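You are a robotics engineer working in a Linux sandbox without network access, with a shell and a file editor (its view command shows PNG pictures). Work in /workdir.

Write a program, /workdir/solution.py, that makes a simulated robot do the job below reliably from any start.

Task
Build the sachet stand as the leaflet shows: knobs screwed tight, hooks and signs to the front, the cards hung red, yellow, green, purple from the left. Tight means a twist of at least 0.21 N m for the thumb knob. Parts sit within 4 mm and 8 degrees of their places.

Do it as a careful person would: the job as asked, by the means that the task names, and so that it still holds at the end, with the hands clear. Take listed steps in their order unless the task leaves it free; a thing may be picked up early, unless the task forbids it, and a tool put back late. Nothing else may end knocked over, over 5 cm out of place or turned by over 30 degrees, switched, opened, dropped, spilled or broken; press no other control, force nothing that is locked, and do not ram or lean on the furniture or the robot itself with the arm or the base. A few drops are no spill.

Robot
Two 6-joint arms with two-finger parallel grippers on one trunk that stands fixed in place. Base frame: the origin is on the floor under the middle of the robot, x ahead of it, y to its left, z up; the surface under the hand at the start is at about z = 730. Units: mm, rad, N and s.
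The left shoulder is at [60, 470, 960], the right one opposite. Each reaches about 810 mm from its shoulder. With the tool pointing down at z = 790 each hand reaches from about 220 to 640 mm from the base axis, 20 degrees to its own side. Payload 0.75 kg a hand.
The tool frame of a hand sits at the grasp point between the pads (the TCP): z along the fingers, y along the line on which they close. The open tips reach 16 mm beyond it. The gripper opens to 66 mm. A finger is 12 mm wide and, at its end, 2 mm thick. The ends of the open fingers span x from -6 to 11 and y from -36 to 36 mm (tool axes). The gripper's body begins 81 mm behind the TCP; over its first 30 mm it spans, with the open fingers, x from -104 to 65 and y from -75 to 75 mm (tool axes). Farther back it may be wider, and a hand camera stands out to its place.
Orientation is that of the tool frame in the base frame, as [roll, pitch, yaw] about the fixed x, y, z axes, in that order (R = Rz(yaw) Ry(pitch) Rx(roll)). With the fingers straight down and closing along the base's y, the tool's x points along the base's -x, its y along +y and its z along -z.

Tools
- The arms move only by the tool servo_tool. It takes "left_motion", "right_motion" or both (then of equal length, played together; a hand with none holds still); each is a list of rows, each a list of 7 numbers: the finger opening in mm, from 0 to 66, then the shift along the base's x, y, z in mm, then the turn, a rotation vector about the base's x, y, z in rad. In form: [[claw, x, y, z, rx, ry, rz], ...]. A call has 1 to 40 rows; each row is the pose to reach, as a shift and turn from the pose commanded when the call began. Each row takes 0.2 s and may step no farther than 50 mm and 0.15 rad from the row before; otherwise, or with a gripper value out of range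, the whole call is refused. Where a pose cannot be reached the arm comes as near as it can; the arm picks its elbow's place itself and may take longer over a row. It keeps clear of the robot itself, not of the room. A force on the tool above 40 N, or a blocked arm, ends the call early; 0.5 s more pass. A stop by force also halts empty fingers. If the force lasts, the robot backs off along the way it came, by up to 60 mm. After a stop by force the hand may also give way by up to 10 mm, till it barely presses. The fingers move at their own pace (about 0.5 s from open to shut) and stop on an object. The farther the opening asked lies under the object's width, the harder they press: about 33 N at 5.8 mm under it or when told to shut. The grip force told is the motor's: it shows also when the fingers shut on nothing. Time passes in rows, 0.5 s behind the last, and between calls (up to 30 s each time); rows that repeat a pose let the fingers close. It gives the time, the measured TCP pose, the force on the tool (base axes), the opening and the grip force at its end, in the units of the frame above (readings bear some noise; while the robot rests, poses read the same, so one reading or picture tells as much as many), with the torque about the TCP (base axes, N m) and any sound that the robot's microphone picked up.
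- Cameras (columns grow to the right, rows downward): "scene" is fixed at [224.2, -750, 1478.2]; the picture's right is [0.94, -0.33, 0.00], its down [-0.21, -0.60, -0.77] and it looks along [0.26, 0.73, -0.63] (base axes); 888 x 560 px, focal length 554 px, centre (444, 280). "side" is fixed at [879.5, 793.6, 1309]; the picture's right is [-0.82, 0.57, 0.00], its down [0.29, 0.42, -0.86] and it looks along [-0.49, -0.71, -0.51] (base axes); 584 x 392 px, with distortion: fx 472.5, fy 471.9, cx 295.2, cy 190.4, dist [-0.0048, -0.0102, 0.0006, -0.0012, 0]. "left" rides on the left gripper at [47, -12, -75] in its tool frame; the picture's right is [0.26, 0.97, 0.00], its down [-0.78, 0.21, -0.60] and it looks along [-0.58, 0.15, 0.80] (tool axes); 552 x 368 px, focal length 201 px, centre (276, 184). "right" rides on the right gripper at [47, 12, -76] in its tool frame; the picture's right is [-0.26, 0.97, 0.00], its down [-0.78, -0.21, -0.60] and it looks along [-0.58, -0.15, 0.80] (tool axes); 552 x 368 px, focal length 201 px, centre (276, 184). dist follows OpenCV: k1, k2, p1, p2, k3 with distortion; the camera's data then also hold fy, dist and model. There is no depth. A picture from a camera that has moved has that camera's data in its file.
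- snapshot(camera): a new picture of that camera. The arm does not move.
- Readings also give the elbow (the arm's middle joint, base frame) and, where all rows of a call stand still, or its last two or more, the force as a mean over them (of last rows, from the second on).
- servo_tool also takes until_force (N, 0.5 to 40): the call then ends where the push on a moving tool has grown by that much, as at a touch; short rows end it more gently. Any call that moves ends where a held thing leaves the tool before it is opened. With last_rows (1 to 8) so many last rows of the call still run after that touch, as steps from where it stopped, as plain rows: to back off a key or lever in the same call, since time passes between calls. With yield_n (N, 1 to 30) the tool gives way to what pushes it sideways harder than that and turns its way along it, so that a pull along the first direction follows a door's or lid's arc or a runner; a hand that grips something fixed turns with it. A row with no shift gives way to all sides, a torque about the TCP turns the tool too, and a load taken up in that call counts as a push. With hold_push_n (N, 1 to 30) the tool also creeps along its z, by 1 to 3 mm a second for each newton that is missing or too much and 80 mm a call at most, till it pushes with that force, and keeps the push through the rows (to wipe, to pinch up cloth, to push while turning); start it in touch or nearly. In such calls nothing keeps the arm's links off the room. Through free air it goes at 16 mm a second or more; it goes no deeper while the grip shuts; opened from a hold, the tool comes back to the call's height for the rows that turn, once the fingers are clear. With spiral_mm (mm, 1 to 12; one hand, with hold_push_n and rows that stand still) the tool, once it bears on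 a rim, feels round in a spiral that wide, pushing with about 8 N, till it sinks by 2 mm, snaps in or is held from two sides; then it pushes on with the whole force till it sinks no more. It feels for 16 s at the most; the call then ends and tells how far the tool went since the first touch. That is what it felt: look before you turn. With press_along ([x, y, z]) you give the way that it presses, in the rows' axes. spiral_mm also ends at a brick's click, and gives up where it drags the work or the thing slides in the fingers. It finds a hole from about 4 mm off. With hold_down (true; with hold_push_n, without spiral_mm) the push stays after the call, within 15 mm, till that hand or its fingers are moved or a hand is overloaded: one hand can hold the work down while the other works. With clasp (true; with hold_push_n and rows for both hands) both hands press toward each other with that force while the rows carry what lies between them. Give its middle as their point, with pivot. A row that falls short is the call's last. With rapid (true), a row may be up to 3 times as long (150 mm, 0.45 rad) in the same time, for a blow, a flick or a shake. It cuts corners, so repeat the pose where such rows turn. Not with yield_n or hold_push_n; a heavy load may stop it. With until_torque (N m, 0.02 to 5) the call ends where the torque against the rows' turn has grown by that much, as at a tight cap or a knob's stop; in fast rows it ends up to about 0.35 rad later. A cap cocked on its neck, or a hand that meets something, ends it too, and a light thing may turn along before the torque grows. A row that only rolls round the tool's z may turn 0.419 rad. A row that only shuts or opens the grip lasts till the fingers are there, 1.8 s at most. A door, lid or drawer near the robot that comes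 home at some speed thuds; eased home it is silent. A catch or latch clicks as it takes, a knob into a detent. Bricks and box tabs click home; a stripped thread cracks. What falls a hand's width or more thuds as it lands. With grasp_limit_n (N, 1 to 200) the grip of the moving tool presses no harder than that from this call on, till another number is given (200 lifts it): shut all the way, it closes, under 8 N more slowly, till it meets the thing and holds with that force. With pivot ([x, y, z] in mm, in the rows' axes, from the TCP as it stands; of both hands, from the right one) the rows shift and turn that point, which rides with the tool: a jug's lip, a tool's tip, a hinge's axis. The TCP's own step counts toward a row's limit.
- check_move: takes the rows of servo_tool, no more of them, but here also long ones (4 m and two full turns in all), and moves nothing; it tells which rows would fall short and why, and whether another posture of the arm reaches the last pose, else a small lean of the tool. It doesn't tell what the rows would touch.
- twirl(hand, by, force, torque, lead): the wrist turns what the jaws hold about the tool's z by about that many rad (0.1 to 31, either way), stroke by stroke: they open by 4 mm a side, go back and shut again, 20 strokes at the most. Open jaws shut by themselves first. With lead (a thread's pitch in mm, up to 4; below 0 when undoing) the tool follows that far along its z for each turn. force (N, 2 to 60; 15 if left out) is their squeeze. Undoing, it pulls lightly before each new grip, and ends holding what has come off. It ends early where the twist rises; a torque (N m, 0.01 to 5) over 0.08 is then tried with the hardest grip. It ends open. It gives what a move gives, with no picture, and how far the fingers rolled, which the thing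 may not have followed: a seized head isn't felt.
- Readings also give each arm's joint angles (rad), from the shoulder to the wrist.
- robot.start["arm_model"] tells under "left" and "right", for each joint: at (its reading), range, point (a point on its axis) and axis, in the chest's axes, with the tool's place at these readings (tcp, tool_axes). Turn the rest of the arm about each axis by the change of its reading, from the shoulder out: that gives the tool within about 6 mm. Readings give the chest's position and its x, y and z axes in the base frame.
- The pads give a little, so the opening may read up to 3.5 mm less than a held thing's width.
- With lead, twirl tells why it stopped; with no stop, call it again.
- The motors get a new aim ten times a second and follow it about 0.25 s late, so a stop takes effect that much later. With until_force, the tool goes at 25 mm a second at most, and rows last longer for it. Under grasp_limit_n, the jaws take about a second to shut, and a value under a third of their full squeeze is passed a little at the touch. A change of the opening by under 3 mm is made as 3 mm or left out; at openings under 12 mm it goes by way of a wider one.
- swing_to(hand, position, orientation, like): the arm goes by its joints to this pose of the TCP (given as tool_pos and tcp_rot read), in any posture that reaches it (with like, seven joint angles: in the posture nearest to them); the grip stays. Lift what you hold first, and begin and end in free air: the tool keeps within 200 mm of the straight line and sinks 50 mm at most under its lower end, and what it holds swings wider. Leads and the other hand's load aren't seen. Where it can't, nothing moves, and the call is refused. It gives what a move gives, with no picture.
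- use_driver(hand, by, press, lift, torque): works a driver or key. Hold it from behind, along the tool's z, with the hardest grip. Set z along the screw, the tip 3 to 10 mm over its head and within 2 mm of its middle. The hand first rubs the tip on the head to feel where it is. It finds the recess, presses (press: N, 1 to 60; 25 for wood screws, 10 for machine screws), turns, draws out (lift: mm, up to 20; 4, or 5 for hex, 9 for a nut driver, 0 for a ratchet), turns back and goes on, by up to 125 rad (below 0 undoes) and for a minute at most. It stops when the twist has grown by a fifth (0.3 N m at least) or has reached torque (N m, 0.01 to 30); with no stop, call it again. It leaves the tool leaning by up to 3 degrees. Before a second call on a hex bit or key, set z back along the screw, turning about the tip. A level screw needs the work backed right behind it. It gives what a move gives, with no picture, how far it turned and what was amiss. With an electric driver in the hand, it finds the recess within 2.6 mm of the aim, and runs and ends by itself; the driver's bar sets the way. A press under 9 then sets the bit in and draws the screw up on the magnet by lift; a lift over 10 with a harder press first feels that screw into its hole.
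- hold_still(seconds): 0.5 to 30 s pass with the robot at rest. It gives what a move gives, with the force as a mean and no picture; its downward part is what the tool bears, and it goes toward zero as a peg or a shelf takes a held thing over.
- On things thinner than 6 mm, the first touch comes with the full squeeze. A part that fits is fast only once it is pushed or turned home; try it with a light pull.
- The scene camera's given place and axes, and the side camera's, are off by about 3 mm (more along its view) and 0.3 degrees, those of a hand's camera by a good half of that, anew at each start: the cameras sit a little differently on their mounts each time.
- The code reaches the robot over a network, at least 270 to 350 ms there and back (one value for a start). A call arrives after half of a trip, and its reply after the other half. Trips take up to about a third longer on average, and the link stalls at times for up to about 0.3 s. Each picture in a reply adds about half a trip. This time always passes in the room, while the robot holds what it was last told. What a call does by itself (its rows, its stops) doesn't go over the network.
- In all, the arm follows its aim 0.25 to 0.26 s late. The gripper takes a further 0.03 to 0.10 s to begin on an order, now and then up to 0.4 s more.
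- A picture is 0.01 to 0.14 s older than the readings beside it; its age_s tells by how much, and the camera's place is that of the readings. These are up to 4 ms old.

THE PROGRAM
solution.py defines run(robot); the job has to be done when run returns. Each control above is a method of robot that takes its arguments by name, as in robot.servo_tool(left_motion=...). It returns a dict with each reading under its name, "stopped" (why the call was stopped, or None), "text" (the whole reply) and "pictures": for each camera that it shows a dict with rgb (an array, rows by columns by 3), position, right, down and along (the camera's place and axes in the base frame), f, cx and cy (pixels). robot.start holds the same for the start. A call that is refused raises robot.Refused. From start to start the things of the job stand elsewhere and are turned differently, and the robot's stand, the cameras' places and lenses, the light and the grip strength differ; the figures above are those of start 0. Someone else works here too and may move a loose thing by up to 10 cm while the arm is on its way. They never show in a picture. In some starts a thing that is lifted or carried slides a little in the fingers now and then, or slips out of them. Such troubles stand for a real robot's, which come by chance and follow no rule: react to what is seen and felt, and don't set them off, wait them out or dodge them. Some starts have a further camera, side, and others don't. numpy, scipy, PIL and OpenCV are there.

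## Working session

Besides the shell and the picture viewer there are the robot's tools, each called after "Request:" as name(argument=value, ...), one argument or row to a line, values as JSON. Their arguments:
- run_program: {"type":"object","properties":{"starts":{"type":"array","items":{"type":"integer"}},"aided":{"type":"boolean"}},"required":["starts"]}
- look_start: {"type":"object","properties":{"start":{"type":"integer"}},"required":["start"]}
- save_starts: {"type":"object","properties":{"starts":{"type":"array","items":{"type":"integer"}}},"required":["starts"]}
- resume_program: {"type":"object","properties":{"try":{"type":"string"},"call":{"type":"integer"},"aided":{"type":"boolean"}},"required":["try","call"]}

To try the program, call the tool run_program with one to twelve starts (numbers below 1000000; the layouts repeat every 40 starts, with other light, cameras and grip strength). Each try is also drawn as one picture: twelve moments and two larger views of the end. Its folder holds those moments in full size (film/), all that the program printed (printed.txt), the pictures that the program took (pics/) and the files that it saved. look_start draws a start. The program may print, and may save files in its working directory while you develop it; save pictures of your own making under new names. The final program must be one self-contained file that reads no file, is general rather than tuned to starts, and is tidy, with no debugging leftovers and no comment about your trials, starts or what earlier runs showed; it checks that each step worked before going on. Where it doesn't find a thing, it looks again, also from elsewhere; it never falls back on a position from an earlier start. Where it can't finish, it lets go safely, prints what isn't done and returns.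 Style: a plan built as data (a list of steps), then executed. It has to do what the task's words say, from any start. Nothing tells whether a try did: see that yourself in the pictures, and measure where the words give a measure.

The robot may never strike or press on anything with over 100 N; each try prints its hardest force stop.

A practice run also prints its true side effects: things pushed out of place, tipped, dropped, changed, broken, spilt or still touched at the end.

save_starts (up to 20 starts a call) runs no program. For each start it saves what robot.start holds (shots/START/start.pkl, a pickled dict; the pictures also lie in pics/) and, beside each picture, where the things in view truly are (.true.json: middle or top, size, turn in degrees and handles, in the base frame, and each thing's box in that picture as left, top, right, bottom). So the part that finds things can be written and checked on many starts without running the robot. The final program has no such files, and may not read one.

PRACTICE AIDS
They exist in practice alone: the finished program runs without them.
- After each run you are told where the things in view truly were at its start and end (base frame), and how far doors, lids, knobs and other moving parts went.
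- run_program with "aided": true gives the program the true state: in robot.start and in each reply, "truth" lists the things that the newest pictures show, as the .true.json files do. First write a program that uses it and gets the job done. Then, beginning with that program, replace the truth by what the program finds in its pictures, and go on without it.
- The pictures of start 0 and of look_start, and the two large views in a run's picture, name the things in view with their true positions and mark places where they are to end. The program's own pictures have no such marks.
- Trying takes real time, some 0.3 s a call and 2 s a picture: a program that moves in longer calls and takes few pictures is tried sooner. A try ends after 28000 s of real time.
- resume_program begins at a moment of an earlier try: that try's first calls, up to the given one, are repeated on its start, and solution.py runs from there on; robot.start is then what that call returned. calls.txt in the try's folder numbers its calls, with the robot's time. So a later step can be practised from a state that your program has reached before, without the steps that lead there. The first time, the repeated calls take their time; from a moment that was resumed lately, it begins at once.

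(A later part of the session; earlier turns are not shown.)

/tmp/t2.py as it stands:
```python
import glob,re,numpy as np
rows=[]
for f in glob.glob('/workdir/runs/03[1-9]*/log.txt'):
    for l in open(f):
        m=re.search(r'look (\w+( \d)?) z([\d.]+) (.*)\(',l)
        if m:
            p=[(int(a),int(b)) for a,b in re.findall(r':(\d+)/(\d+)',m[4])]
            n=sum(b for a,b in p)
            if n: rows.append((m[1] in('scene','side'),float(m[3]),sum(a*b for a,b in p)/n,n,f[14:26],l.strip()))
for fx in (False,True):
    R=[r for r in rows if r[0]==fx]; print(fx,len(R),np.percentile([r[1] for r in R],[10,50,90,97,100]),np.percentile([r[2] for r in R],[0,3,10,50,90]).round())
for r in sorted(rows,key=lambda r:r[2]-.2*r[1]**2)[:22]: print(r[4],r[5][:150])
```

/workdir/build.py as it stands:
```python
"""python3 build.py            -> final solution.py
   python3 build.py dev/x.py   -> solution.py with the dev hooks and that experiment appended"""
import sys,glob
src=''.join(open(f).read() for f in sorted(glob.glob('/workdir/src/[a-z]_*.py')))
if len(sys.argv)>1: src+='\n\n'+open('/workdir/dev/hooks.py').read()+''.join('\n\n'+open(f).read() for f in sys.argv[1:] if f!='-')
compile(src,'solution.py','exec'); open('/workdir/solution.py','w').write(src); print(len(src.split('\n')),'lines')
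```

```bash
cd /workdir; cat dev/dryall.py dev/dry.py; cat dev/log.py; cat dev/t2.py dev/why2.py; cat G O; nproc; free -m
```

```text
exec(open('/workdir/dev/dry.py').read())
import sys,time
WIT='-w' in sys.argv; VERB[0]='-vv' in sys.argv
class D2(Dry):
    def verify(s,*a): return []
    def inspect(s): pass
    def urge(s,hand,path,*a): s.follow(hand,path if s.arms[hand].held else path[:-1])
    def watch(s,*a,**k): return []
    def hang(s,hand,seat):
        s.travel(hand,s.on_wire(hand,seat.on,WIRE[2,1]-28)); s.call_witness(hand,seat); s.slide(hand,s.on_wire(hand,seat.on,HANG_Y,1.5))
    def roll_call(s,*a): pass
    def snap(s,camera): return s.picture(camera,s.robot.start['pictures'][camera])
    def call_witness(s,hand,seat):
        if WIT: t=time.time(); Dry.call_witness(s,hand,seat); s.note.append('w%.1f'%(time.time()-t) if s.witness else 'NOW')
    def settle(s,*a,**k): return 0
    def fingers(s,hand,opening,**k):
        a=s.arms[hand]; a.opening=opening; a.gap=opening if opening else (KINDS[kind_of(s.errand.name)].grips[s.errand.grip].width if s.errand else 31); return a.gap
    def insert(s,hand,seat):
        s.travel(hand,s.tool_for(hand,seat.frame(s.estimate)@seat.approach(20))); s.call_witness(hand,seat); s.slide(hand,s.tool_for(hand,seat.frame(s.estimate)))
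    lay_bar=insert
    def lift(s,hand,snug,beyond=12): s.slide(hand,shifted(s.arms[hand].true_pose(),max(snug-3.5,0.1)*Z)); Dry.lift(s,hand,3.5*(snug>0),beyond)
    def screw(s,name):
        h=s.straddle(name); s.slide(h,backed(s.arms[h].true_pose(),45)); s.note.append('screw'+h[0].upper())
    def pick_up(s,names,goals,relays):
        Dry.pick_up(s,names,goals,relays); e=s.errand; g=KINDS[kind_of(e.name)].grips[s.shunned[-1][2]].pose
        s.note.append('%s%s%d%s(%.0f)'%(short(e.name)[:3],e.hand[0].upper(),angle_between(g[:3,2],-Z),'*'*(KINDS[kind_of(e.name)].grips[s.shunned[-1][2]].cost>9)+'^'*(e.seat.on=='left tray'),min(s.costs))); s.costs=[]
    def way_for(s,*a,**k):
        r=Dry.way_for(s,*a,**k); s.costs.append(r[0]); return r
def true_loose(c):
    E=c.estimate; L=c.pose('left tray')
    for k in ('plate','header'): pass
def go(n,first=3):
    c=dry(n,D2); c.note=[]; c.costs=[]; t=time.time(); fails=[]
    for st_ in PLAN[first:-2]:
        try: st_.action(c,*st_.arguments)
        except Trouble as e:
            fails.append(f'{st_.title}: {e}'); 
            er=c.errand; c.errand=None
            for h,a in c.arms.items():
                if a.held: c.release(h,None)
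                a.q=a.solve(leaning((260,-400*SIDE[h],1060)))
            if st_.action==Job.fit_bar:
                c.estimate.put('bar','foot',pose((0,30,208)),np.zeros(6)); c.fitted['bar']='bar'
            elif st_.action not in (Job.fit_sign,Job.fit_card,Job.tighten): break
        if st_.action==Job.bring_foot: c.note.append('foot(%.0f,%.0f,%.0f)'%(*c.foot_state()[:2],deg(c.foot_state()[2])))
    print(n,'%.0fs'%(time.time()-t),' '.join(c.note) if '-v' in sys.argv else c.note[0],'FAIL' if fails else '',fails or '',flush=True); return c
if __name__=='__main__':
    for n in [int(a) for a in sys.argv[1:] if a.isdigit()]: go(n)
# kinematic dry run: no physics, no pictures
exec(open('/workdir/dev/core.py').read()); exec(open('/workdir/dev/log.py').read())
lay=pickle.load(open('/workdir/dev/layouts.pkl','rb'))
class R:
    class Refused(Exception): pass
VERB=[False]; _say=say
def say(*a):
    if VERB[0]: _say(*a)
class Dry(Job):
    def call(s,control,**k): return {'stopped':None,'text':''}
    def follow(s,hand,path,free=True,**k):
        a=s.arms[hand]; s.rows+=len(path)+6; a.q=np.array(path[-1]); a.load=gravity_load(hand,a.q); a.command=forward(hand,a.q)
    urge=lambda s,hand,path,*a: s.follow(hand,path)
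    def send(s,*a,**k): return None
    def regain_step(s,hand): s.arms[hand].in_step=True
    def fingers(s,hand,opening,**k):
        a=s.arms[hand]; a.opening=opening; a.gap=opening if opening else 31; return a.gap
    def park_(s): pass
    def look(s,camera,names,*a,**k): return Fit(None,None,0,dict.fromkeys(names,1.0),dict.fromkeys(names,100))
def dry(n,cls=None):
    r=R(); r.start=pickle.load(open(f'/workdir/shots/{n}/start.pkl','rb')); TRUTH.clear(); TRUTH.update(lay[n]['T']); c=(cls or Dry)(r); c.rows=0
    from_truth(c); c.unsurveyed=set()
    front=min(corners(placed(c.pose(n),SHAPES[n].boxes[:1]))[0,:,0].min() for n in ('left tray','right tray')); table(c,min(front-25,292))
    return c
# ======== dev logging for the whole job
from itertools import groupby
def trace(name,after):
    f=getattr(Job,name)
    def g(s,*a,**k):
        r=f(s,*a,**k); after(s,r,*a,**k); return r
    setattr(Job,name,g)
def st(c,h,t):
    a=c.arms[h]; say(t,show(a.true_pose()),'gap %.1f sq %.0f'%(a.gap,a.squeeze),'F',a.force.round())
def table(c,edge):
    trays=np.array([corners(placed(c.pose(n),SHAPES[n].boxes[:1]))[0] for n in ('left tray','right tray')]); back,middle=trays[...,0].max(),trays[...,1].mean(); c.edge=edge
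    c.fixed=np.concatenate([TABLE_TOP,boxes_from([((back+40,1200),(middle-280,middle+280),(TABLE,1020)),((back+170,1200),(-1500,1500),(TABLE,1500)),((edge,1200),(-1500,trays[...,1].min()-70),(TABLE,930)),((edge,1200),(trays[...,1].max()+260,1500),(TABLE,1100))])])
fl=lambda v:' '.join('%.1f'%x for x in v)
def sstate(c,h,seat):
    name=c.arms[h].held; C=c.estimate.doubt(name,seat.on,seat.corner)
    return '[%s | %s] sd %s Fz %.0f'%(fl(c.offset(name,seat)-seat.depth*Z),fl(deg(rotvec((inv(seat.frame(c.estimate))@c.pose(name))[:3,:3]))),fl(np.sqrt(np.diag(C)[:3])),c.arms[h].force[2])
KEYS={'post':'square post','hook':'display hook','knob':'thumb knob','bar':'cross bar','plate':'sachet price plate','header':'spice header','foot':'sachet stand foot','red':'chilli sachet card','yellow':'turmeric sachet card','green':'mint sachet card','purple':'masala sachet card'}
def truth_of(c,name):
    key=KEYS.get(name.split()[0])
    if key not in TRUTH: return ''
    m=apply(c.pose(name),middle_of(name)); t=min(TRUTH[key],key=lambda t:norm(np.array(t['centre'])-m))
    return 'est %s y%.0f t%.0f truth d%s y%d t%d'%(m.round(),deg(yaw_of(c.pose(name))),angle_between(c.pose(name)[:3,2],Z),(np.array(t['centre'])-m).round(1),t['yaw'],t['tilt'])
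trace('plan_drag',lambda c,p,*a: say('foot',show(c.pose('foot')),p and [(k,len(list(v))-1) for k,v in groupby(x[0] for x in p)]))
trace('pull',lambda c,r,hand,socket,grip,states: st(c,hand,'pulled %.0f'%r))
for nm in ('hover','feel_in','push_home'): trace(nm,lambda c,r,h,seat,*a,nm=nm,**k: say(nm,sstate(c,h,seat)))
def wit_(c,r,h,seat):
    if not c.witness: return say('NO WITNESS')
    p=apply(c.pose(c.arms[h].held),seat.corner); d=p-c.pose(OTHER[h])[:3,3]; e=p-c.pose(h)[:3,3]
    say('  witness far %.0f tilt %.0f toward %.0f vs own %.0f closing %.0f'%(norm(d),angle_between(d,-Z),deg(np.arctan2(d[1],d[0])),angle_between(d,e),angle_between(d,c.arms[h].true_pose()[:3,1])))
trace('call_witness',wit_)
def wat_(c,r,h,marks,*a):
    n=c.arms[h].held; T=c.estimate.relative(n,h+' tool')@pose(middle_of(n)); ref='bar' if 'bar' in c.fitted else 'foot'
    say('  held',n,'in tool',fl(T[:3,3]),'|',truth_of(c,n)[4:].split('] ',1)[-1],'| ref',truth_of(c,ref).split('truth')[-1])
trace('watch',wat_)
trace('take',lambda c,r,h,name,*a,**k: st(c,h,'took '+name))
trace('lift',lambda c,r,h,*a,**k: st(c,h,'lifted'))
trace('hang',lambda c,r,h,seat: say('hung',sstate(c,h,seat)))
trace('way_for',lambda c,r,name,*a,**k: say('  way',name,round(r[0],1),r[1] and [(h,n,int(angle_between(KINDS[kind_of(name)].grips[n].pose[:3,2],-Z)),s.on,int(s.place[0,3])) for h,n,s in r[1]]))
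trace('let_go',lambda c,r,h,seat,*a: say('seated',c.errand.name,fl(c.offset(c.errand.name,seat)),truth_of(c,c.errand.name)))
trace('roll',lambda c,r,h,ang,**k: say('  roll %.0f q6 %.0f twist %.2f'%(deg(ang),deg(c.arms[h].q[5]),c.arms[h].twist)))
trace('refind',lambda c,r,name: say('REFOUND',name,c.estimate.frames[name].parent,truth_of(c,name)))
trace('survey_left_tray',lambda c,r: [say('  found',n,c.estimate.frames[n].parent,truth_of(c,n)) for n in c.things() if 'tray' not in n]+[say('edge %.0f'%c.edge)])
_ev=Job.evidence; _sus=Job.suspect; _ver=Job.verify; _dec=Job.decide; _judge=Job.judge; LAST={}
def ev_(s,*a):
    LAST['ev']=r=_ev(s,*a); return r
def sus_(s,picture,name,*a):
    t=np.trace(s.estimate.P); r=_sus(s,picture,name,*a)
    if np.trace(s.estimate.P)>t+1e-6: say('SHIFTED',name)
    return r
def ver_(s,hand,name,*a):
    T=s.pose(name)
    try: return _ver(s,hand,name,*a)
    finally: say('  verify',name,'%.1f'%LAST.get('ev',0),'moved',fl(difference(T,s.pose(name))[0]),truth_of(s,name))
def judge_(s,*a):
    v=_judge(s,*a); LAST.setdefault('J',[]).append(v); return v
def dec_(s,name,*a):
    LAST['J']=J=[]; r=_dec(s,name,*a); J.sort(key=lambda v:-v.sum()); say('  decide',name,r[1],len(J),*[v.round(1) for v in J[:2]]); return r
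Job.evidence,Job.suspect,Job.verify,Job.decide,Job.judge=ev_,sus_,ver_,dec_,judge_
_print=print
def print(*a,**k):
    if 'file' not in k and 'flush' not in k and SAVE[0]: say('!!',*a)
    else: _print(*a,**k)
def go_on(c,first,last=99):
    import traceback
    steps=list(PLAN[first:last])
    while steps:
        step=steps[0]; i=PLAN.index(step); say('==',i,step.title)
        try: ok=c.carry_out(step)
        except Exception: say('CRASH',traceback.format_exc()[-900:]); ok=False
        if not ok: _print('failed at',i,step.title); c.stand_down(); return
        steps,c.again=sorted(c.again,key=PLAN.index)+steps[1:],[]
        dump(c,'s%02d.pkl'%i)
    _print('done; cpu %.0f'%time.process_time())
_bo=Job.borne_out
def bo_(s,name,pics):
    LAST['ev']=r=_bo(s,name,pics)
    if s.step and s.step.action==Job.inspect: say('  inspect',name,'%.1f'%r,truth_of(s,name).split('truth')[-1])
    return r
Job.borne_out=bo_
def resume(robot,run,start,tag):
    import glob
    d='/workdir/runs/%03d_start%d'%(run,start)
    return load((glob.glob(f'{d}/{tag}.pkl')+sorted(glob.glob(f'{d}/o/{tag}_*.pkl')))[0],Spy(robot))
def run(robot):
    go_on(Job(Spy(robot)),0)
from rp import *
for s,tag,f,a in ((62,'s14',Job.fit_hook,0),(44,'s06',Job.fit_bar,None)):
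    c=load('../runs/044_start%d/%s.pkl'%(s,tag)); t=time.time()
    class Stop(Exception): pass
    def park(h): raise Stop()
    c.park=park; wf=c.way_for
    def w(name,*k):
        r=wf(name,*k); print(s,name,show(c.pose(name)),round(r[0],1),[(h,n,x.on,type(x).__name__,x.frame(c.estimate)[:3,3].round()) for h,n,x in r[1]],'%.0fs'%(time.time()-t)); return r
    c.way_for=w
    try: f(c,*([a] if a is not None else []))
    except (Stop,Trouble) as e: print(repr(e))
from rp import *
def why(c,h,T,gap,obs):
    a=c.arms[h]; q=a.solve(T)
    if joint_room(q)<.02 or q[2]<.42: return 'J%d(%.2f,q2 %.2f)'%(np.argmin(np.minimum(q-LOWEST,HIGHEST-q)),joint_room(q),q[2])
    B=a.boxes(q,gap); room=separation(B,obs); room[:10]+=np.tile([4,2,0,0,0],2); i=room.argmin()
    j=int(np.argmin([separation(B[i:i+1],obs[k:k+1])[0] for k in range(len(obs))]))
    return 'ok' if room.min()>=3 else 'b%d:%.0f@%s'%(i,room.min(),obs[j,0].round())
#!/bin/bash
# G run start [from-call] [lines]: log without looks
awk -v f=${3:-0} '{c=$1; gsub(/\[/,"",c); if (c+0>=f || $0 !~ /^\[/) print}' /workdir/runs/$(printf %03d $1)_start$2/log.txt | grep -v "  look \|  roll \|  found \|  way \|  held \|  decide " | head -${4:-60} | cut -c1-${5:-170}
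#!/usr/bin/env python3
# O run start scale cols call[:cam] ... -> v/a.png (last overlay of that call, or nearest earlier)
import sys,glob,os
sys.path.insert(0,'/workdir'); from mont import mont
run,start,scale,cols=sys.argv[1:5]; d='/workdir/runs/%03d_start%s/o/'%(int(run),start); fs=sorted(glob.glob(d+'[0-9]*.jpg')); out=[]
for a in sys.argv[5:]:
    n,_,cam=a.partition(':'); c=[f for f in fs if int(os.path.basename(f)[:4])<=int(n) and cam in os.path.basename(f)]
    last=os.path.basename(c[-1])[:4]; c=[f for f in c if os.path.basename(f)[:4]==last]; out.append(c[0] if not os.environ.get('X') else c[-1])
if os.path.exists('/workdir/v/a.png'): os.remove('/workdir/v/a.png')
mont(out,'/workdir/v/a.png',int(cols),float(scale),1.0)
2
               total        used        free      shared  buff/cache   available
Mem:            3984         312        3736          13         120        3672
Swap:              0           0           0
```

```bash
cd /workdir/dev; cat core.py rp.py base.py | head -150; (OMP_NUM_THREADS=1 timeout 550 python3 dryall.py -v $(seq 0 2 39) > ../v/dryA.txt 2>&1 &) ; OMP_NUM_THREADS=1 timeout 550 python3 dryall.py -v $(seq 1 2 39) > ../v/dryB.txt 2>&1; cat ../v/dryA.txt ../v/dryB.txt | cut -c1-330
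```

```text
import glob as _g
exec(compile(''.join(open(f).read() for f in sorted(_g.glob('/workdir/src/[a-z]_*.py')))+'\n'+open('/workdir/dev/hooks.py').read(),'core','exec'))
SAVE[0]=False
def grid(ims,cols,out):
    h=max(i.shape[0] for i in ims); w=max(i.shape[1] for i in ims); M=np.zeros((-(-len(ims)//cols)*h,cols*w,3),np.uint8)
    for k,i in enumerate(ims): M[k//cols*h:k//cols*h+i.shape[0],k%cols*w:k%cols*w+i.shape[1]]=i
    cv2.imwrite(out,M)
def label(im,t): cv2.putText(im,t,(3,14),0,0.5,(0,255,255),1); return im
def rundir(n): return _g.glob('/workdir/runs/%03d_*'%n)[0]
def replay(n,tag):
    d=rundir(n); c=load(_g.glob(f'{d}/o/{tag}*.pkl')[0]); x=c.extra
    f=_g.glob(f"{d}/pics/{x['call']:03d}_{x['camera']}.png")[0]
    data=dict(x['data'],rgb=cv2.imread(f)[:,:,::-1].copy())
    return c,c.picture(x['camera'],data),x['names']
from core import *
import glob,re
def pic_of(c,d,f):
    x=pickle.load(open(f,'rb'))
    ps=[p for k in range(x['call']-2,x['call']+60) for p in glob.glob(f"{d}/pics/{k:03d}_{x['camera']}.json")]
    p=min(ps,key=lambda p:norm(np.array(json.load(open(p))['position'])-x['data']['position'])+1e-4*abs(int(os.path.basename(p).split('_')[0])-x['call']-x['call']/90))[:-4]+'png'
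    return c.picture(x['camera'],dict(x['data'],rgb=cv2.imread(p)[:,:,::-1].copy()))
def watches(d,kind):
    """yields (call, cell before the held part's looks, pictures, held name, truth offset, ref offset)"""
    for line in open(d+'/log.txt',errors='ignore'):
        m=re.match(r'\[(\d+) .*held (.*) in tool (.*) \| .*truth d\[(.*?)\].*ref +d\[(.*?)\]',line)
        if not m or kind not in m[2]: continue
        n=int(m[1]); fs=[f for k in range(n-3,n+1) for f in sorted(glob.glob(f'{d}/o/{k:04d}_*.pkl'),key=os.path.getmtime)]
        fs=[f for f in sorted(fs,key=os.path.getmtime) if pickle.load(open(f,'rb'))['names']==[m[2]]]
        fs=[f for f in fs if pickle.load(open(f,'rb'))['calls']==n]
        if not fs: continue
        c=load(fs[0]); yield n,c,[pic_of(c,d,f) for f in fs],m[2],np.array(m[3].split(),float),np.array(m[4].split(),float)-np.array(m[5].split(),float)
import pickle,sys,json,time,glob,os
def _src(*names): return ''.join(open(f'/workdir/src/{n}.py').read() for n in names)
exec(compile(_src('a_maths','c_shape','e_picture','f_estimate'),'core','exec'))
np.set_printoptions(precision=2,suppress=True,linewidth=170)
def campose(p): return pose(p['position'],Rotation.from_matrix(np.array([p['right'],p['down'],p['along']]).T).as_matrix())
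def rectify(pic,T,z,x0,x1,y0,y1,k):
    xs,ys=np.meshgrid(np.arange(x0,x1,1/k),np.arange(y1,y0,-1/k)); P=np.dstack([xs,ys,xs*0+z])
    return sample(pic.rgb,pic.project(apply(T,P)))
def truth(n):
    T={}
    for c in ('scene',):
        for t in json.load(open(f'/workdir/shots/{n}/pics/000_{c}.true.json'))['things']: T.setdefault(t['name'],[]).append(t)
    return T
def overlay(E,pic,names,step=None,k=2,gain=1.3):
    im=np.clip(255*(pic.rgb[:,:,::-1]/255.)**(1/gain),0,255).astype('uint8'); im=cv2.resize(im,None,fx=k,fy=k,interpolation=cv2.INTER_CUBIC)
    eye=inv(E.pose(pic.name,step))
    for n in names:
        s=E.sighting(pic,n,step)
        for (u,v),o in zip(pic.project(apply(eye@E.pose(n,step),s.points)),s.outline):
            cv2.circle(im,(int(round(((u+.5)*k-.5)*16)),int(round(((v+.5)*k-.5)*16))),int(8*min(k,1.6)),(0,255,0) if o else (0,255,255),-1,cv2.LINE_AA,4)
    return im
def grid(ims,cols,out):
    h=max(i.shape[0] for i in ims); w=max(i.shape[1] for i in ims); M=np.zeros((-(-len(ims)//cols)*h,cols*w,3),np.uint8)
    for k,i in enumerate(ims): M[k//cols*h:k//cols*h+i.shape[0],k%cols*w:k%cols*w+i.shape[1]]=i
    cv2.imwrite(out,M)
def label(im,t): cv2.putText(im,t,(3,14),0,0.5,(0,255,255),1); return im
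FING=[[(x,y,z) for x,y,z in [(-3,0,16),(10,0,16),(-3,3,16),(10,3,16),(-24,4,-56),(-24,22,-56),(19,4,-40),(20,20,-40),(21,24,-62),(21,4,-62)]],
 [(x,y,z) for x,z in [(18,-40),(27,-46),(31,-52),(31.5,-57),(28,-61),(20,-62)] for y in (4,23)],
 [(x,y,z) for x in (-22,21.5) for y in (4,25) for z in (-58,-78)]]
def fingermask(pic,mount,gap):
    for s in (-1,1):
        for hull in FING:
            P=(np.array(hull,float)+[0,gap/2,0])*[1,s,1]
            px=pic.project(apply(inv(mount),P)); cv2.fillConvexPoly(pic.blocked,cv2.convexHull(np.clip(px,-9e3,9e3).astype(np.int32)),1)
    pic.blocked=cv2.dilate(pic.blocked,np.ones((7,7),np.uint8))
def rpose(r,h): return pose(r[h+'_tool_pos'],Rotation.from_euler('xyz',r[h+'_tcp_rot']).as_matrix())
0 22s foot(297,-26,-90) plaR0(0) p2L55(0) p1L55(0) barL24(4) k1L45(10) screwR k2L0(1) screwL h4L15(16) h4R15(3) h3L0(18) h3L42(7) h2L0(7) h1L0(1) redR20(3) yelR0(0) greR0(0) purR0(0) heaR15(1)  
2 20s foot(334,-46,-87) plaR0(0) p2L70(5) p1L55(0) barL24(5) k2L0(13) k2R32(3) screwR k1L18(3) screwL h4L0(17) h4R42(5) h3L0(17) h3R42(5) h2L42(5) h1L0(3) redR20(3) yelR0(0) greR0(0) purR0(0) heaR15(1)  
4 57s foot(360,-186,-91) plaR0(0) p1L55(10) p1R55(0) p2L55(0) barL0*^(56) barR24(9) k2L32(22) k2R0(0) screwR k1L38(22) screwR h4R42(18) h3L0^(31) h3R42(18) h2L0^(31) h2R42(18) h1L0^(31) h1R42(18) redR0(0) yelR20(3) greR0(0) purR0(0) heaR0(0)  
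6 25s foot(355,24,-91) plaR0(0) p2L70(2) p1L55(3) barL12(2) k2L18(15) k2R32(3) screwR k1L18(3) screwL h1L42(19) h1R30(4) h2L42(5) h3L0(4) h4L0(3) redR32(6) yelR20(3) greR32(6) purR20(3) heaR30(2)  
8 28s foot(321,-85,-93) plaR0(0) p1L55(10) p1R55(0) p2L55(0) barL44*(14) k2L18(14) k2R18(1) screwR k1L18(3) screwL h1L42(18) h1R0(1) h4L15(18) h4R30(4) h2L42(8) h3L15(5) redR20(3) yelR0(0) greR0(0) purR0(0) heaR0(0)  
10 37s foot(312,-32,-92) plaR0(0) p1L55(1) p2L55(0) barL12(8) k2L0(13) k2R32(3) screwR k1L18(3) screwL h3L30(18) h3R15(3) h1L42(8) h2L42(5) h4L0(1) redR20(3) yelR0(1) greR0(0) purR0(0) heaR15(1)  
12 29s foot(329,-50,-86) plaR0(0) p1L70(5) p2L55(0) barL34(3) k2L0(13) k2R32(3) screwR k1L18(3) screwL h4L0(17) h4R42(5) h3L0(17) h3R42(5) h1L42(5) h2L0(2) redR20(3) yelR0(0) greR0(0) purR0(0) heaR15(1)  
14 30s foot(302,-21,-89) plaR0(0) p1L55(0) p2L55(0) barL12(5) k2L0(12) k2R18(1) screwR k1L18(3) screwL h1L42(17) h1R0(1) h2L42(6) h3L15(5) h4L0(1) redR20(3) yelR0(1) greR0(0) purR0(0) heaR15(1)  
16 30s foot(358,-45,-90) plaR0(0) p2L70(8) p1L70(9) barL24(13) k2L0(15) k2R32(3) screwR k1L32(4) screwL h2L42(19) h2R15(3) h3L42(19) h3R15(3) h4L42(5) h1L42(6) redR20(3) yelR0(2) greR20(3) purR0(0) heaR15(1)  
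18 52s foot(355,-70,-91) plaR0(0) p2L55(10) p2R55(0) p1L70(2) barL44*(21) k2L18(15) k2R18(1) screwR k1L32(7) screwL h1L42(19) h1R15(3) h2L42(19) h2R15(3) h3L42(6) h4L15(11) redR20(3) yelR0(0) greR0(1) purR0(0) heaR15(1)  
20 34s foot(308,30,-91) plaR0(0) p1L55(0) p2L55(0) barL12(3) k1L32(5) screwR k2L0(1) screwL h3L42(8) h2L42(5) h4L0(1) h1L0(1) redR32(4) yelR20(3) greR20(3) purR0(0) heaR30(2)  
22 31s foot(357,42,-91) plaR15(1) p2L70(5) p1L55(17) barL12(5) k1L38(9) screwR k2L0(1) screwL h3L42(9) h4L42(5) h1L0(2) h2L0(1) redR32(12) yelR20(7) greR32(4) purR0(1) heaR30(5)  
24 49s foot(280,-114,-91) plaR0(0) p1L55(10) p1R55(0) p2L55(0) barL34(15) k2L18(13) k2R0(0) screwR k1L18(3) screwL h3L15(16) h3R0(1) h2L15(18) h2R0(1) h4L15(20) h4R0(1) h1L15(12) redR0(0) yelR0(0) greR0(0) purR0(0) heaR0(0)  
26 29s foot(287,5,-99) plaR0(0) p1L55(0) p2L55(0) barL12(3) k1L38(7) screwR k2L0(1) screwL h4L0(17) h4R42(5) h3L15(12) h2L0(1) h1L0(1) redR32(7) yelR32(6) greR0(0) purR0(0) heaR15(1)  
28 38s foot(353,-42,-91) plaR0(0) p1L70(7) p2L70(2) barL24*(14) k2L18(15) k2R32(3) screwR k1L18(9) screwL h1L42(19) h1R15(4) h2L42(19) h2R15(4) h3L42(5) h4L15(3) redR20*(22) yelR0*(26) greR32*(22) purR0*(21) heaR15(1)  
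30 33s foot(344,-11,-89) plaR0(0) p1L55(1) p2L55(0) barL24(2) k2L18(14) k2R18(1) screwR k1L18(3) screwL h3L15(19) h3R30(4) h1L42(6) h4L15(4) h2L0(1) redR32(4) yelR20(3) greR20(3) purR0(0) heaR30(2)  
1 31s foot(349,2,-89) plaR0(0) p1L55(0) p2L55(0) barL24(3) k2L45(8) screwR k1L18(3) screwL h2L42(18) h2R15(3) h1L42(5) h3L42(5) h4L0(1) redR32(4) yelR20(3) greR20(3) purR0(0) heaR30(2)  
3 27s foot(301,-29,-90) plaR0(0) p1L55(0) p2L55(0) barL12(9) k2L0(12) k2R18(1) screwR k1L0(1) screwL h3L15(17) h3R15(3) h2L30(18) h2R15(3) h1L30(8) h4L0(1) redR20(3) yelR0(0) greR0(0) purR0(0) heaR15(1)  
5 55s foot(310,-152,-88) plaR0(0) p1L55(10) p1R55(0) p2L55(0) barL0^(35) barL44*(15) k2L18(13) k2R0(0) screwR k1L32(5) screwR h1L42(21) h1R0(1) h2L42(22) h2R0(1) h3L42*(23) h4L0^(20) h4L42(10) redR0(0) yelR0(0) greR0(0) purR0(0) heaR0(0)  
7 28s foot(349,-3,-89) plaR0(0) p1L55(1) p2L55(0) barL12(10) k1L32(14) k1R0(0) screwR k2L18(3) screwL h4L15(18) h4R42(5) h1L42(6) h3L15(4) h2L0(1) redR32(9) yelR20(11) greR32(12) purR20(10) heaR30(2)  
9 41s foot(324,-118,-90) plaR0(0) p1L55(10) p1R55(0) p2L55(0) barL44*(29) k2L32(14) k2R0(0) screwR k1L32(10) screwL h1L42(18) h1R0(2) h2L42(18) h2R0(2) h3L42(18) h3R0(2) h4L0^(16) h4L42(5) redR0(0) yelR0(0) greR0(0) purR0(0) heaR0(0)  
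11 26s foot(282,-60,-90) plaR0(0) p2L55(3) p1L55(0) barL34(12) k1L0(12) k1R18(1) screwR k2L0(1) screwL h3L0(15) h3R30(4) h2L0(15) h2R30(4) h4L15(9) h1L0(1) redR20(3) yelR0(0) greR0(0) purR0(0) heaR0(0)  
13 27s foot(319,-46,-91) plaR0(0) p2L55(4) p1L55(0) barL44*(14) k2L0(13) k2R32(3) screwR k1L18(3) screwL h4L0(17) h4R42(5) h3L0(17) h3R42(5) h1L42(5) h2L0(2) redR20(3) yelR0(0) greR0(0) purR0(0) heaR15(1)  
15 29s foot(307,-107,-92) plaR0(0) p1L55(10) p1R55(0) p2L55(0) barL34(11) k2L32(14) k2R0(0) screwR k1L32(7) screwL h3L30(18) h3R15(3) h2L30(18) h2R15(3) h1L30(19) h1R15(3) h4L15^(17) h4L30(5) redR20(3) yelR0(0) greR0(4) purR0(0) heaR0(0)  
17 53s foot(335,-18,-95) plaR0(0) p1L55(2) p2L55(0) barL34(15) k2L18(15) k2R18(1) screwR k1L0(1) screwL h4L15(19) h4R30(4) h3L30(17) h2L30(12) h1L0(1) redR32(4) yelR20(3) greR20(6) purR0(0) heaR15(1)  
19 45s foot(353,-58,-89) plaR0(0) p2L70(12) p1L70(3) barL44*(21) k2L18(14) k2R18(1) screwR k1L32(7) screwL h4L15(18) h4R42(5) h3L15(18) h3R42(5) h1L42(5) h2L42(5) redR20(3) yelR0(1) greR20(4) purR0(1) heaR15(1)  
21 35s foot(337,-56,-89) plaR0(0) p1L70(7) p2L55(0) barL34(12) k2L0(13) k2R32(3) screwR k1L18(3) screwL h1L42(18) h1R15(3) h2L42(18) h2R15(3) h3L42(5) h4L0(4) redR20(3) yelR0(0) greR0(0) purR0(0) heaR15(1)  
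23 53s foot(356,-68,-90) plaR0(0) p1L70(12) p1R55(0) p2L70(2) barL44*(23) k2L32(16) k2R0(0) screwR k1L32(6) screwL h1L42(19) h1R15(3) h2L42(19) h2R15(3) h3L42(6) h4L15(4) redR32(7) yelR0(6) greR32(8) purR0(6) heaR15(1)  
25 34s foot(341,-6,-90) plaR0(0) p1L55(0) p2L55(0) barL24(2) k2L0(14) k2R32(3) screwR k1L18(3) screwL h2L42(18) h2R0(2) h1L42(6) h3L42(5) h4L0(5) redR32(4) yelR20(3) greR0(1) purR0(0) heaR30(2)  
27 50s foot(367,-54,-88) plaR0(0) p1L55(10) p1R55(0) p2L55(0) barL0^(24) barL34(5) k2L18(15) k2R32(3) screwR k1L32(4) screwL h3L15(19) h3R42(5) h1L42(19) h1R15(3) h2L42(6) h4L42(11) redR20(3) yelR0(2) greR20(4) purR0(1) heaR15(1)  
```

```bash
cd /workdir; python3 build.py dev/log.py; wc solution.py; df -h /workdir | tail -1; du -sh runs
```

```text
2996 lines
  2995  18237 155867 solution.py
/dev/vda        252G  8.5G   73G  11% /
6.7G	runs
```

Request:
run_program(
  starts=[44,45,46,47,48,49,51,52,54,62,69,72],
  aided=true,
)

```text
start 44: the program ran to its end; ended at 1160 s after 425 calls; force stops 1, the hardest at 40 N; side effects: sachet frame board tipped; sachet frame board on the floor; sachet hook on the floor; sachet hook on the floor; sachet hook on the floor; sachet hook on the floor; picture: runs/045_start44/film.png
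truly, at the start (base frame, mm): sachet stand foot middle [514.0, -196.0, 755.0], turned -166.0 degrees; sachet price plate middle [387.0, -526.0, 764.0], turned -77.0 degrees; cross bar middle [637.0, 270.0, 741.0], turned -89.0 degrees; square post middle [583.0, 206.0, 851.0], turned -89.0 degrees; square post middle [585.0, 136.0, 851.0], turned -89.0 degrees; display hook middle [425.0, 225.0, 743.0], turned -114.0 degrees; display hook middle [399.0, 149.0, 754.0], turned -89.0 degrees; display hook middle [400.0, 101.0, 754.0], turned -89.0 degrees; display hook middle [443.0, 57.0, 749.0], turned 91.0 degrees; spice header middle [475.0, -506.0, 769.0], turned -77.0 degrees; chilli sachet card middle [589.0, -447.0, 813.0], turned -77.0 degrees; turmeric sachet card middle [618.0, -572.0, 813.0], turned -77.0 degrees; mint sachet card middle [575.0, -384.0, 813.0], turned -77.0 degrees; masala sachet card middle [603.0, -509.0, 813.0], turned -77.0 degrees; thumb knob middle [591.0, 71.0, 746.0], turned -89.0 degrees; thumb knob middle [521.0, 70.0, 746.0], turned -89.0 degrees
truly, at the end (base frame, mm): sachet stand foot middle [501.0, -377.0, 755.0], turned -68.0 degrees; sachet price plate middle [458.0, -394.0, 764.0], turned -68.0 degrees; cross bar middle [403.0, 392.0, 737.0], turned -169.0 degrees; square post middle [579.0, -490.0, 851.0], turned -68.0 degrees; square post middle [478.0, -241.0, 851.0], turned -158.0 degrees; spice header middle [553.0, -659.0, 769.0], turned -71.0 degrees; chilli sachet card middle [661.0, -589.0, 813.0], turned -71.0 degrees; turmeric sachet card middle [702.0, -710.0, 813.0], turned -71.0 degrees; mint sachet card middle [640.0, -529.0, 813.0], turned -71.0 degrees; masala sachet card middle [681.0, -650.0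, 813.0], turned -71.0 degrees
failed at 7 lay the cross bar on the posts

start 45: the simulator could not run this start; take another

start 46: the program ran to its end; ended at 2820 s after 1177 calls; force stops 15, the hardest at 41 N; side effects: sachet hook on the floor; picture: runs/045_start46/film.png
truly, at the start (base frame, mm): sachet stand foot middle [484.0, -24.0, 755.0], turned 10.0 degrees; sachet price plate middle [399.0, -277.0, 764.0], turned -100.0 degrees; cross bar middle [526.0, 427.0, 753.0], turned 167.0 degrees; square post middle [605.0, 354.0, 851.0], turned -93.0 degrees; square post middle [601.0, 285.0, 851.0], turned -93.0 degrees; display hook middle [419.0, 361.0, 754.0], turned -93.0 degrees; display hook middle [417.0, 313.0, 754.0], turned -93.0 degrees; display hook middle [435.0, 272.0, 749.0], turned -92.0 degrees; display hook middle [411.0, 217.0, 754.0], turned -93.0 degrees; spice header middle [487.0, -293.0, 769.0], turned -100.0 degrees; chilli sachet card middle [616.0, -283.0, 813.0], turned -100.0 degrees; turmeric sachet card middle [594.0, -409.0, 813.0], turned -100.0 degrees; mint sachet card middle [627.0, -220.0, 813.0], turned -100.0 degrees; masala sachet card middle [605.0, -346.0, 813.0], turned -100.0 degrees; thumb knob middle [602.0, 219.0, 746.0], turned -93.0 degrees; thumb knob middle [532.0, 224.0, 746.0], turned -93.0 degrees
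truly, at the end (base frame, mm): sachet stand foot middle [366.0, 13.0, 755.0], turned -86.0 degrees; sachet price plate middle [321.0, 10.0, 764.0], turned -86.0 degrees; cross bar middle [397.0, 15.0, 945.0], turned -86.0 degrees; square post middle [386.0, 149.0, 851.0], turned -177.0 degrees; square post middle [406.0, -118.0, 851.0], turned -176.0 degrees; display hook middle [430.0, 400.0, 753.0], turned -102.0 degrees; display hook middle [420.0, 353.0, 753.0], turned -102.0 degrees; display hook middle [433.0, 309.0, 749.0], turned -100.0 degrees; spice header middle [488.0, -292.0, 769.0], turned -100.0 degrees; chilli sachet card middle [616.0, -283.0, 813.0], turned -100.0 degrees; turmeric sachet card middle [594.0, -409.0, 813.0], turned -100.0 degrees; mint sachet card middle [628.0, -220.0, 813.0], turned -100.0 degrees; masala sachet card middle [605.0, -346.0, 813.0], turned -100.0 degrees; thumb knob middle [386.0, 149.0, 960.0], turned 140.0 degrees; thumb knob middle [406.0, -118.0, 960.0], turned 149.0 degrees; stand frame board middle [495.0, 340.0, 751.0], turned -102.0 degrees
failed at 12 put a hook into hole 4

start 47: the simulator could not run this start; take another

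start 48: the program did not end by itself; ended at 76 s after 29 calls; force stops 0; side effects: none; picture: runs/045_start48/film.png
truly, at the start (base frame, mm): sachet stand foot middle [440.0, -105.0, 755.0], turned -175.0 degrees; sachet price plate middle [331.0, -441.0, 764.0], turned -88.0 degrees; cross bar middle [445.0, 350.0, 753.0], turned -6.0 degrees; square post middle [549.0, 286.0, 851.0], turned -96.0 degrees; square post middle [542.0, 216.0, 851.0], turned -96.0 degrees; display hook middle [364.0, 301.0, 754.0], turned -96.0 degrees; display hook middle [359.0, 253.0, 754.0], turned -96.0 degrees; display hook middle [354.0, 205.0, 754.0], turned -96.0 degrees; display hook middle [349.0, 157.0, 754.0], turned -96.0 degrees; spice header middle [421.0, -437.0, 769.0], turned -88.0 degrees; chilli sachet card middle [545.0, -400.0, 813.0], turned -88.0 degrees; turmeric sachet card middle [550.0, -528.0, 813.0], turned -88.0 degrees; mint sachet card middle [542.0, -336.0, 813.0], turned -88.0 degrees; masala sachet card middle [547.0, -464.0, 813.0], turned -88.0 degrees; thumb knob middle [540.0, 151.0, 746.0], turned -96.0 degrees; thumb knob middle [470.0, 158.0, 746.0], turned -96.0 degrees
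truly, at the end (base frame, mm): sachet stand foot middle [440.0, -105.0, 755.0], turned -175.0 degrees; sachet price plate middle [331.0, -441.0, 764.0], turned -88.0 degrees; cross bar middle [445.0, 350.0, 753.0], turned -6.0 degrees; square post middle [549.0, 286.0, 851.0], turned -96.0 degrees; square post middle [542.0, 216.0, 851.0], turned -96.0 degrees; display hook middle [364.0, 301.0, 754.0], turned -96.0 degrees; display hook middle [359.0, 253.0, 754.0], turned -96.0 degrees; display hook middle [354.0, 205.0, 754.0], turned -96.0 degrees; display hook middle [349.0, 157.0, 754.0], turned -96.0 degrees; spice header middle [421.0, -437.0, 769.0], turned -88.0 degrees; chilli sachet card middle [545.0, -400.0, 813.0], turned -88.0 degrees; turmeric sachet card middle [550.0, -528.0, 813.0], turned -88.0 degrees; mint sachet card middle [542.0, -336.0, 813.0], turned -88.0 degrees; masala sachet card middle [547.0, -464.0, 813.0], turned -88.0 degrees; thumb knob middle [540.0, 151.0, 746.0], turned -96.0 degrees; thumb knob middle [470.0, 158.0, 746.0], turned -96.0 degrees

start 49: the program ran to its end; ended at 1707 s after 739 calls; force stops 17, the hardest at 40 N; side effects: none; picture: runs/045_start49/film.png
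truly, at the start (base frame, mm): sachet stand foot middle [524.0, -112.0, 755.0], turned 91.0 degrees; sachet price plate middle [335.0, -420.0, 764.0], turned -97.0 degrees; cross bar middle [614.0, 318.0, 750.0], turned -3.0 degrees; square post middle [591.0, 244.0, 851.0], turned -91.0 degrees; square post middle [589.0, 174.0, 851.0], turned -91.0 degrees; display hook middle [484.0, 262.0, 743.0], turned 88.0 degrees; display hook middle [404.0, 195.0, 754.0], turned -91.0 degrees; display hook middle [403.0, 147.0, 754.0], turned -91.0 degrees; display hook middle [402.0, 99.0, 754.0], turned -91.0 degrees; spice header middle [424.0, -430.0, 769.0], turned -97.0 degrees; chilli sachet card middle [552.0, -413.0, 813.0], turned -97.0 degrees; turmeric sachet card middle [537.0, -540.0, 813.0], turned -97.0 degrees; mint sachet card middle [559.0, -349.0, 813.0], turned -97.0 degrees; masala sachet card middle [545.0, -477.0, 813.0], turned -97.0 degrees; thumb knob middle [593.0, 109.0, 746.0], turned -91.0 degrees; thumb knob middle [540.0, 123.0, 746.0], turned 89.0 degrees
truly, at the end (base frame, mm): sachet stand foot middle [317.0, -172.0, 755.0], turned -93.0 degrees; sachet price plate middle [272.0, -171.0, 764.0], turned -93.0 degrees; cross bar middle [615.0, 318.0, 750.0], turned -3.0 degrees; square post middle [353.0, -40.0, 851.0], turned -3.0 degrees; square post middle [341.0, -308.0, 851.0], turned 177.0 degrees; display hook middle [485.0, 262.0, 743.0], turned 88.0 degrees; display hook middle [404.0, 195.0, 754.0], turned -91.0 degrees; display hook middle [403.0, 147.0, 754.0], turned -91.0 degrees; display hook middle [401.0, 99.0, 754.0], turned -91.0 degrees; spice header middle [431.0, -461.0, 769.0], turned -89.0 degrees; chilli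 sachet card middle [554.0, -424.0, 813.0], turned -89.0 degrees; turmeric sachet card middle [560.0, -552.0, 813.0], turned -89.0 degrees; mint sachet card middle [551.0, -360.0, 813.0], turned -89.0 degrees; masala sachet card middle [556.0, -488.0, 813.0], turned -89.0 degrees; thumb knob middle [593.0, 108.0, 746.0], turned -91.0 degrees; thumb knob middle [540.0, 122.0, 746.0], turned 88.0 degrees
failed at 6 stand the left post in its socket

start 51: the simulator could not run this start; take another

start 52: the program ran to its end; ended at 3634 s after 1463 calls; force stops 1, the hardest at 40 N; side effects: none; picture: runs/045_start52/film.png
truly, at the start (base frame, mm): sachet stand foot middle [444.0, -26.0, 755.0], turned 28.0 degrees; sachet price plate middle [334.0, -375.0, 764.0], turned -84.0 degrees; cross bar middle [452.0, 419.0, 745.0], turned 98.0 degrees; square post middle [554.0, 337.0, 851.0], turned -87.0 degrees; square post middle [558.0, 267.0, 851.0], turned -87.0 degrees; display hook middle [369.0, 322.0, 754.0], turned -87.0 degrees; display hook middle [372.0, 274.0, 754.0], turned -87.0 degrees; display hook middle [374.0, 226.0, 754.0], turned -87.0 degrees; display hook middle [377.0, 178.0, 754.0], turned -87.0 degrees; spice header middle [423.0, -367.0, 769.0], turned -84.0 degrees; chilli sachet card middle [545.0, -323.0, 813.0], turned -84.0 degrees; turmeric sachet card middle [557.0, -450.0, 813.0], turned -84.0 degrees; mint sachet card middle [538.0, -259.0, 813.0], turned -84.0 degrees; masala sachet card middle [551.0, -386.0, 813.0], turned -84.0 degrees; thumb knob middle [567.0, 203.0, 746.0], turned -87.0 degrees; thumb knob middle [497.0, 199.0, 746.0], turned -87.0 degrees
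truly, at the end (base frame, mm): sachet stand foot middle [335.0, -51.0, 755.0], turned -94.0 degrees; sachet price plate middle [287.0, -48.0, 764.0], turned -94.0 degrees; cross bar middle [362.0, -53.0, 945.0], turned -94.0 degrees; square post middle [355.0, -186.0, 851.0], turned 176.0 degrees; square post middle [372.0, 80.0, 851.0], turned -94.0 degrees; display hook middle [347.0, -2.0, 752.0], turned -42.0 degrees; display hook middle [317.0, -142.0, 954.0], turned -94.0 degrees; display hook middle [326.0, -19.0, 953.0], turned -94.0 degrees; display hook middle [287.0, 14.0, 742.0], turned -133.0 degrees; spice header middle [372.0, -54.0, 972.0], turned -94.0 degrees; chilli sachet card middle [279.0, 139.0, 740.0], turned 171.0 degrees; turmeric sachet card middle [325.0, -19.0, 897.0], turned -95.0 degrees; mint sachet card middle [277.0, -110.0, 750.0], turned -80.0 degrees; masala sachet card middle [302.0, -141.0, 896.0], turned -93.0 degrees; thumb knob middle [371.0, 80.0, 960.0], turned -116.0 degrees; thumb knob middle [354.0, -186.0, 960.0], turned 138.0 degrees
failed at 21 look the stand over

start 54: the simulator could not run this start; take another

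start 62: the program ran to its end; ended at 1852 s after 843 calls; force stops 5, the hardest at 40 N; side effects: none; picture: runs/045_start62/film.png
truly, at the start (base frame, mm): sachet stand foot middle [482.0, -1.0, 755.0], turned 179.0 degrees; sachet price plate middle [369.0, -277.0, 764.0], turned -89.0 degrees; cross bar middle [507.0, 482.0, 753.0], turned -4.0 degrees; square post middle [614.0, 422.0, 851.0], turned -94.0 degrees; square post middle [609.0, 352.0, 851.0], turned -94.0 degrees; display hook middle [428.0, 429.0, 754.0], turned -94.0 degrees; display hook middle [425.0, 382.0, 754.0], turned -94.0 degrees; display hook middle [422.0, 334.0, 754.0], turned -94.0 degrees; display hook middle [422.0, 257.0, 742.0], turned 76.0 degrees; spice header middle [459.0, -275.0, 769.0], turned -89.0 degrees; chilli sachet card middle [584.0, -241.0, 813.0], turned -89.0 degrees; turmeric sachet card middle [587.0, -368.0, 813.0], turned -89.0 degrees; mint sachet card middle [582.0, -177.0, 813.0], turned -89.0 degrees; masala sachet card middle [585.0, -305.0, 813.0], turned -89.0 degrees; thumb knob middle [610.0, 287.0, 746.0], turned -94.0 degrees; thumb knob middle [540.0, 292.0, 746.0], turned -94.0 degrees
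truly, at the end (base frame, mm): sachet stand foot middle [373.0, 15.0, 755.0], turned -91.0 degrees; sachet price plate middle [327.0, 15.0, 764.0], turned -91.0 degrees; cross bar middle [403.0, 14.0, 945.0], turned -90.0 degrees; square post middle [404.0, 149.0, 851.0], turned -92.0 degrees; square post middle [402.0, -119.0, 851.0], turned 179.0 degrees; display hook middle [366.0, 46.0, 955.0], turned -90.0 degrees; display hook middle [366.0, -17.0, 955.0], turned -90.0 degrees; display hook middle [365.0, -79.0, 955.0], turned -90.0 degrees; display hook middle [432.0, 239.0, 738.0], turned 65.0 degrees; spice header middle [460.0, -275.0, 769.0], turned -89.0 degrees; chilli sachet card middle [584.0, -241.0, 813.0], turned -89.0 degrees; turmeric sachet card middle [587.0, -368.0, 813.0], turned -89.0 degrees; mint sachet card middle [583.0, -177.0, 813.0], turned -89.0 degrees; masala sachet card middle [585.0, -305.0, 813.0], turned -89.0 degrees; thumb knob middle [405.0, 149.0, 960.0], turned 140.0 degrees; thumb knob middle [402.0, -119.0, 960.0], turned 139.0 degrees
failed at 15 put a hook into hole 1

start 69: the simulator could not run this start; take another

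start 72: the simulator could not run this start; take another
```

```bash
cd /workdir; ls runs | tail -14; for s in 44 45 46 47 48 49 51 52 54 62 69 72; do echo "--- $s"; ls runs/045_start$s 2>/dev/null | tr '\n' ' ' | cut -c1-200; echo; tail -n 2 runs/045_start$s/log.txt | cut -c1-150; cat runs/045_start$s/printed.txt | tail -n 3; done; dmesg 2>/dev/null | tail -5
```

```text
044_start62
044_start69
045_start44
045_start45
045_start46
045_start47
045_start48
045_start49
045_start51
045_start52
045_start54
045_start62
045_start69
045_start72
--- 44
calls.txt film film.png log.txt o pics printed.txt s00.pkl s01.pkl s02.pkl s03.pkl s04.pkl s05.pkl s06.pkl solution.py 

[419 1137]   look side z1.6 bar:97/360 (0.1s)
[419 1137]   held bar in tool 52.9 -1.5 32.7 | y-167 t5 truth d[-0.4  0.3  0.5] y-167 t5 | ref  d[ 3.4  5.2 -0. ] y-68 t0
failed at 7 lay the cross bar on the posts
--- 45
log.txt o pics printed.txt s00.pkl s01.pkl s02.pkl solution.py 

[32 92]   look left z1.8 foot:89/214 h4:100/7 (0.1s)
[37 104]   look left z1.8 foot:82/204 LT:76/121 (0.1s)
--- 46
calls.txt film film.png log.txt o pics printed.txt s00.pkl s01.pkl s02.pkl s03.pkl s04.pkl s05.pkl s06.pkl s07.pkl s08.pkl s09.pkl s10.pkl s11.pkl solution.py 

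[1174 2811]   look view 2 z3.1 RT:94/81 LT:49/46 foot:91/361 plate:97/34 header:92/14 red:100/19 green:97/39 purple:95/44 p1:94/39 p2:98/81 h4:23/37 k
[1174 2811] !! put a hook into hole 4: the hook 4 is not to be seen
failed at 12 put a hook into hole 4
--- 47
log.txt o pics printed.txt s00.pkl s01.pkl s02.pkl solution.py 

[37 108]   <servo_tool> row 7 (left hand): the held thing left the tool
[37 108] !! bring the foot within reach: the foot slipped out of the fingers
--- 48
calls.txt film film.png log.txt o pics printed.txt s00.pkl s01.pkl s02.pkl solution.py 

[27 66] == 3 bring the foot within reach
[28 66] foot (439.0 -106.3 730.2 | 0.0 -0.0 -175.4) [(15, 6), (12, 15)]
--- 49
calls.txt film film.png log.txt o pics printed.txt s00.pkl s01.pkl s02.pkl s03.pkl s04.pkl s05.pkl solution.py 

[736 1696]   look view 2 z2.2 RT:13/40 LT:100/47 foot:23/254 plate:29/27 p1:54/55 p2:33/57 h3:50/30 h4:50/20 (0.5s)
[736 1696] !! stand the left post in its socket: the foot is not to be seen
failed at 6 stand the left post in its socket
--- 51
log.txt o pics printed.txt s00.pkl s01.pkl s02.pkl solution.py 

[38 86]   look right z1.4 foot:74/378 (0.1s)
[39 86]   look scene z1.1 foot:88/113 (0.1s)
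--- 52
calls.txt film film.png log.txt o pics printed.txt s00.pkl s01.pkl s02.pkl s03.pkl s04.pkl s05.pkl s06.pkl s07.pkl s08.pkl s09.pkl s10.pkl s11.pkl s12.pkl s13.pkl s14.pkl s15.pkl s16.pkl s17.pkl s18.p

[1460 3625]   look view 0 z2.1 RT:90/142 LT:61/95 foot:75/195 plate:72/25 header:100/22 red:16/159 yellow:69/67 green:6/17 purple:44/51 p1:82/34 p2:81
[1460 3625] !! look the stand over: the foot is not to be seen
failed at 21 look the stand over
--- 54
log.txt o pics printed.txt s00.pkl s01.pkl s02.pkl solution.py 

[25 57]   decide bar True 12 [ 1.3  5.3 -0.   2.8  0.3  1.7] [ 5.1  1.3 -0.   2.4  0.6  1.7]
[25 57] == 3 bring the foot within reach
--- 62
calls.txt film film.png log.txt o pics printed.txt s00.pkl s01.pkl s02.pkl s03.pkl s04.pkl s05.pkl s06.pkl s07.pkl s08.pkl s09.pkl s10.pkl s11.pkl s12.pkl s13.pkl s14.pkl solution.py 

[838 1829]   way hook 4 inf []
[838 1829] !! put a hook into hole 1: no hand can take the hook 4 to its place
failed at 15 put a hook into hole 1
--- 69
log.txt o pics printed.txt s00.pkl s01.pkl solution.py 

[46 115]   decide bar True 12 [ 5.6  0.5  2.5 -0.   1.3  4.5] [ 5.5  0.5  2.4 -0.   1.3  4.4]
[46 115]   decide hook 1 False 1 [-0.  -3.4]
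--- 72
log.txt o pics printed.txt s00.pkl s01.pkl s02.pkl solution.py 

[25 71]   decide bar True 12 [ 6.3  2.4 -0.   1.8  4.6  2.2] [ 2.7 -1.3 -0.   0.   2.5  1.4]
[25 71] == 3 bring the foot within reach
```

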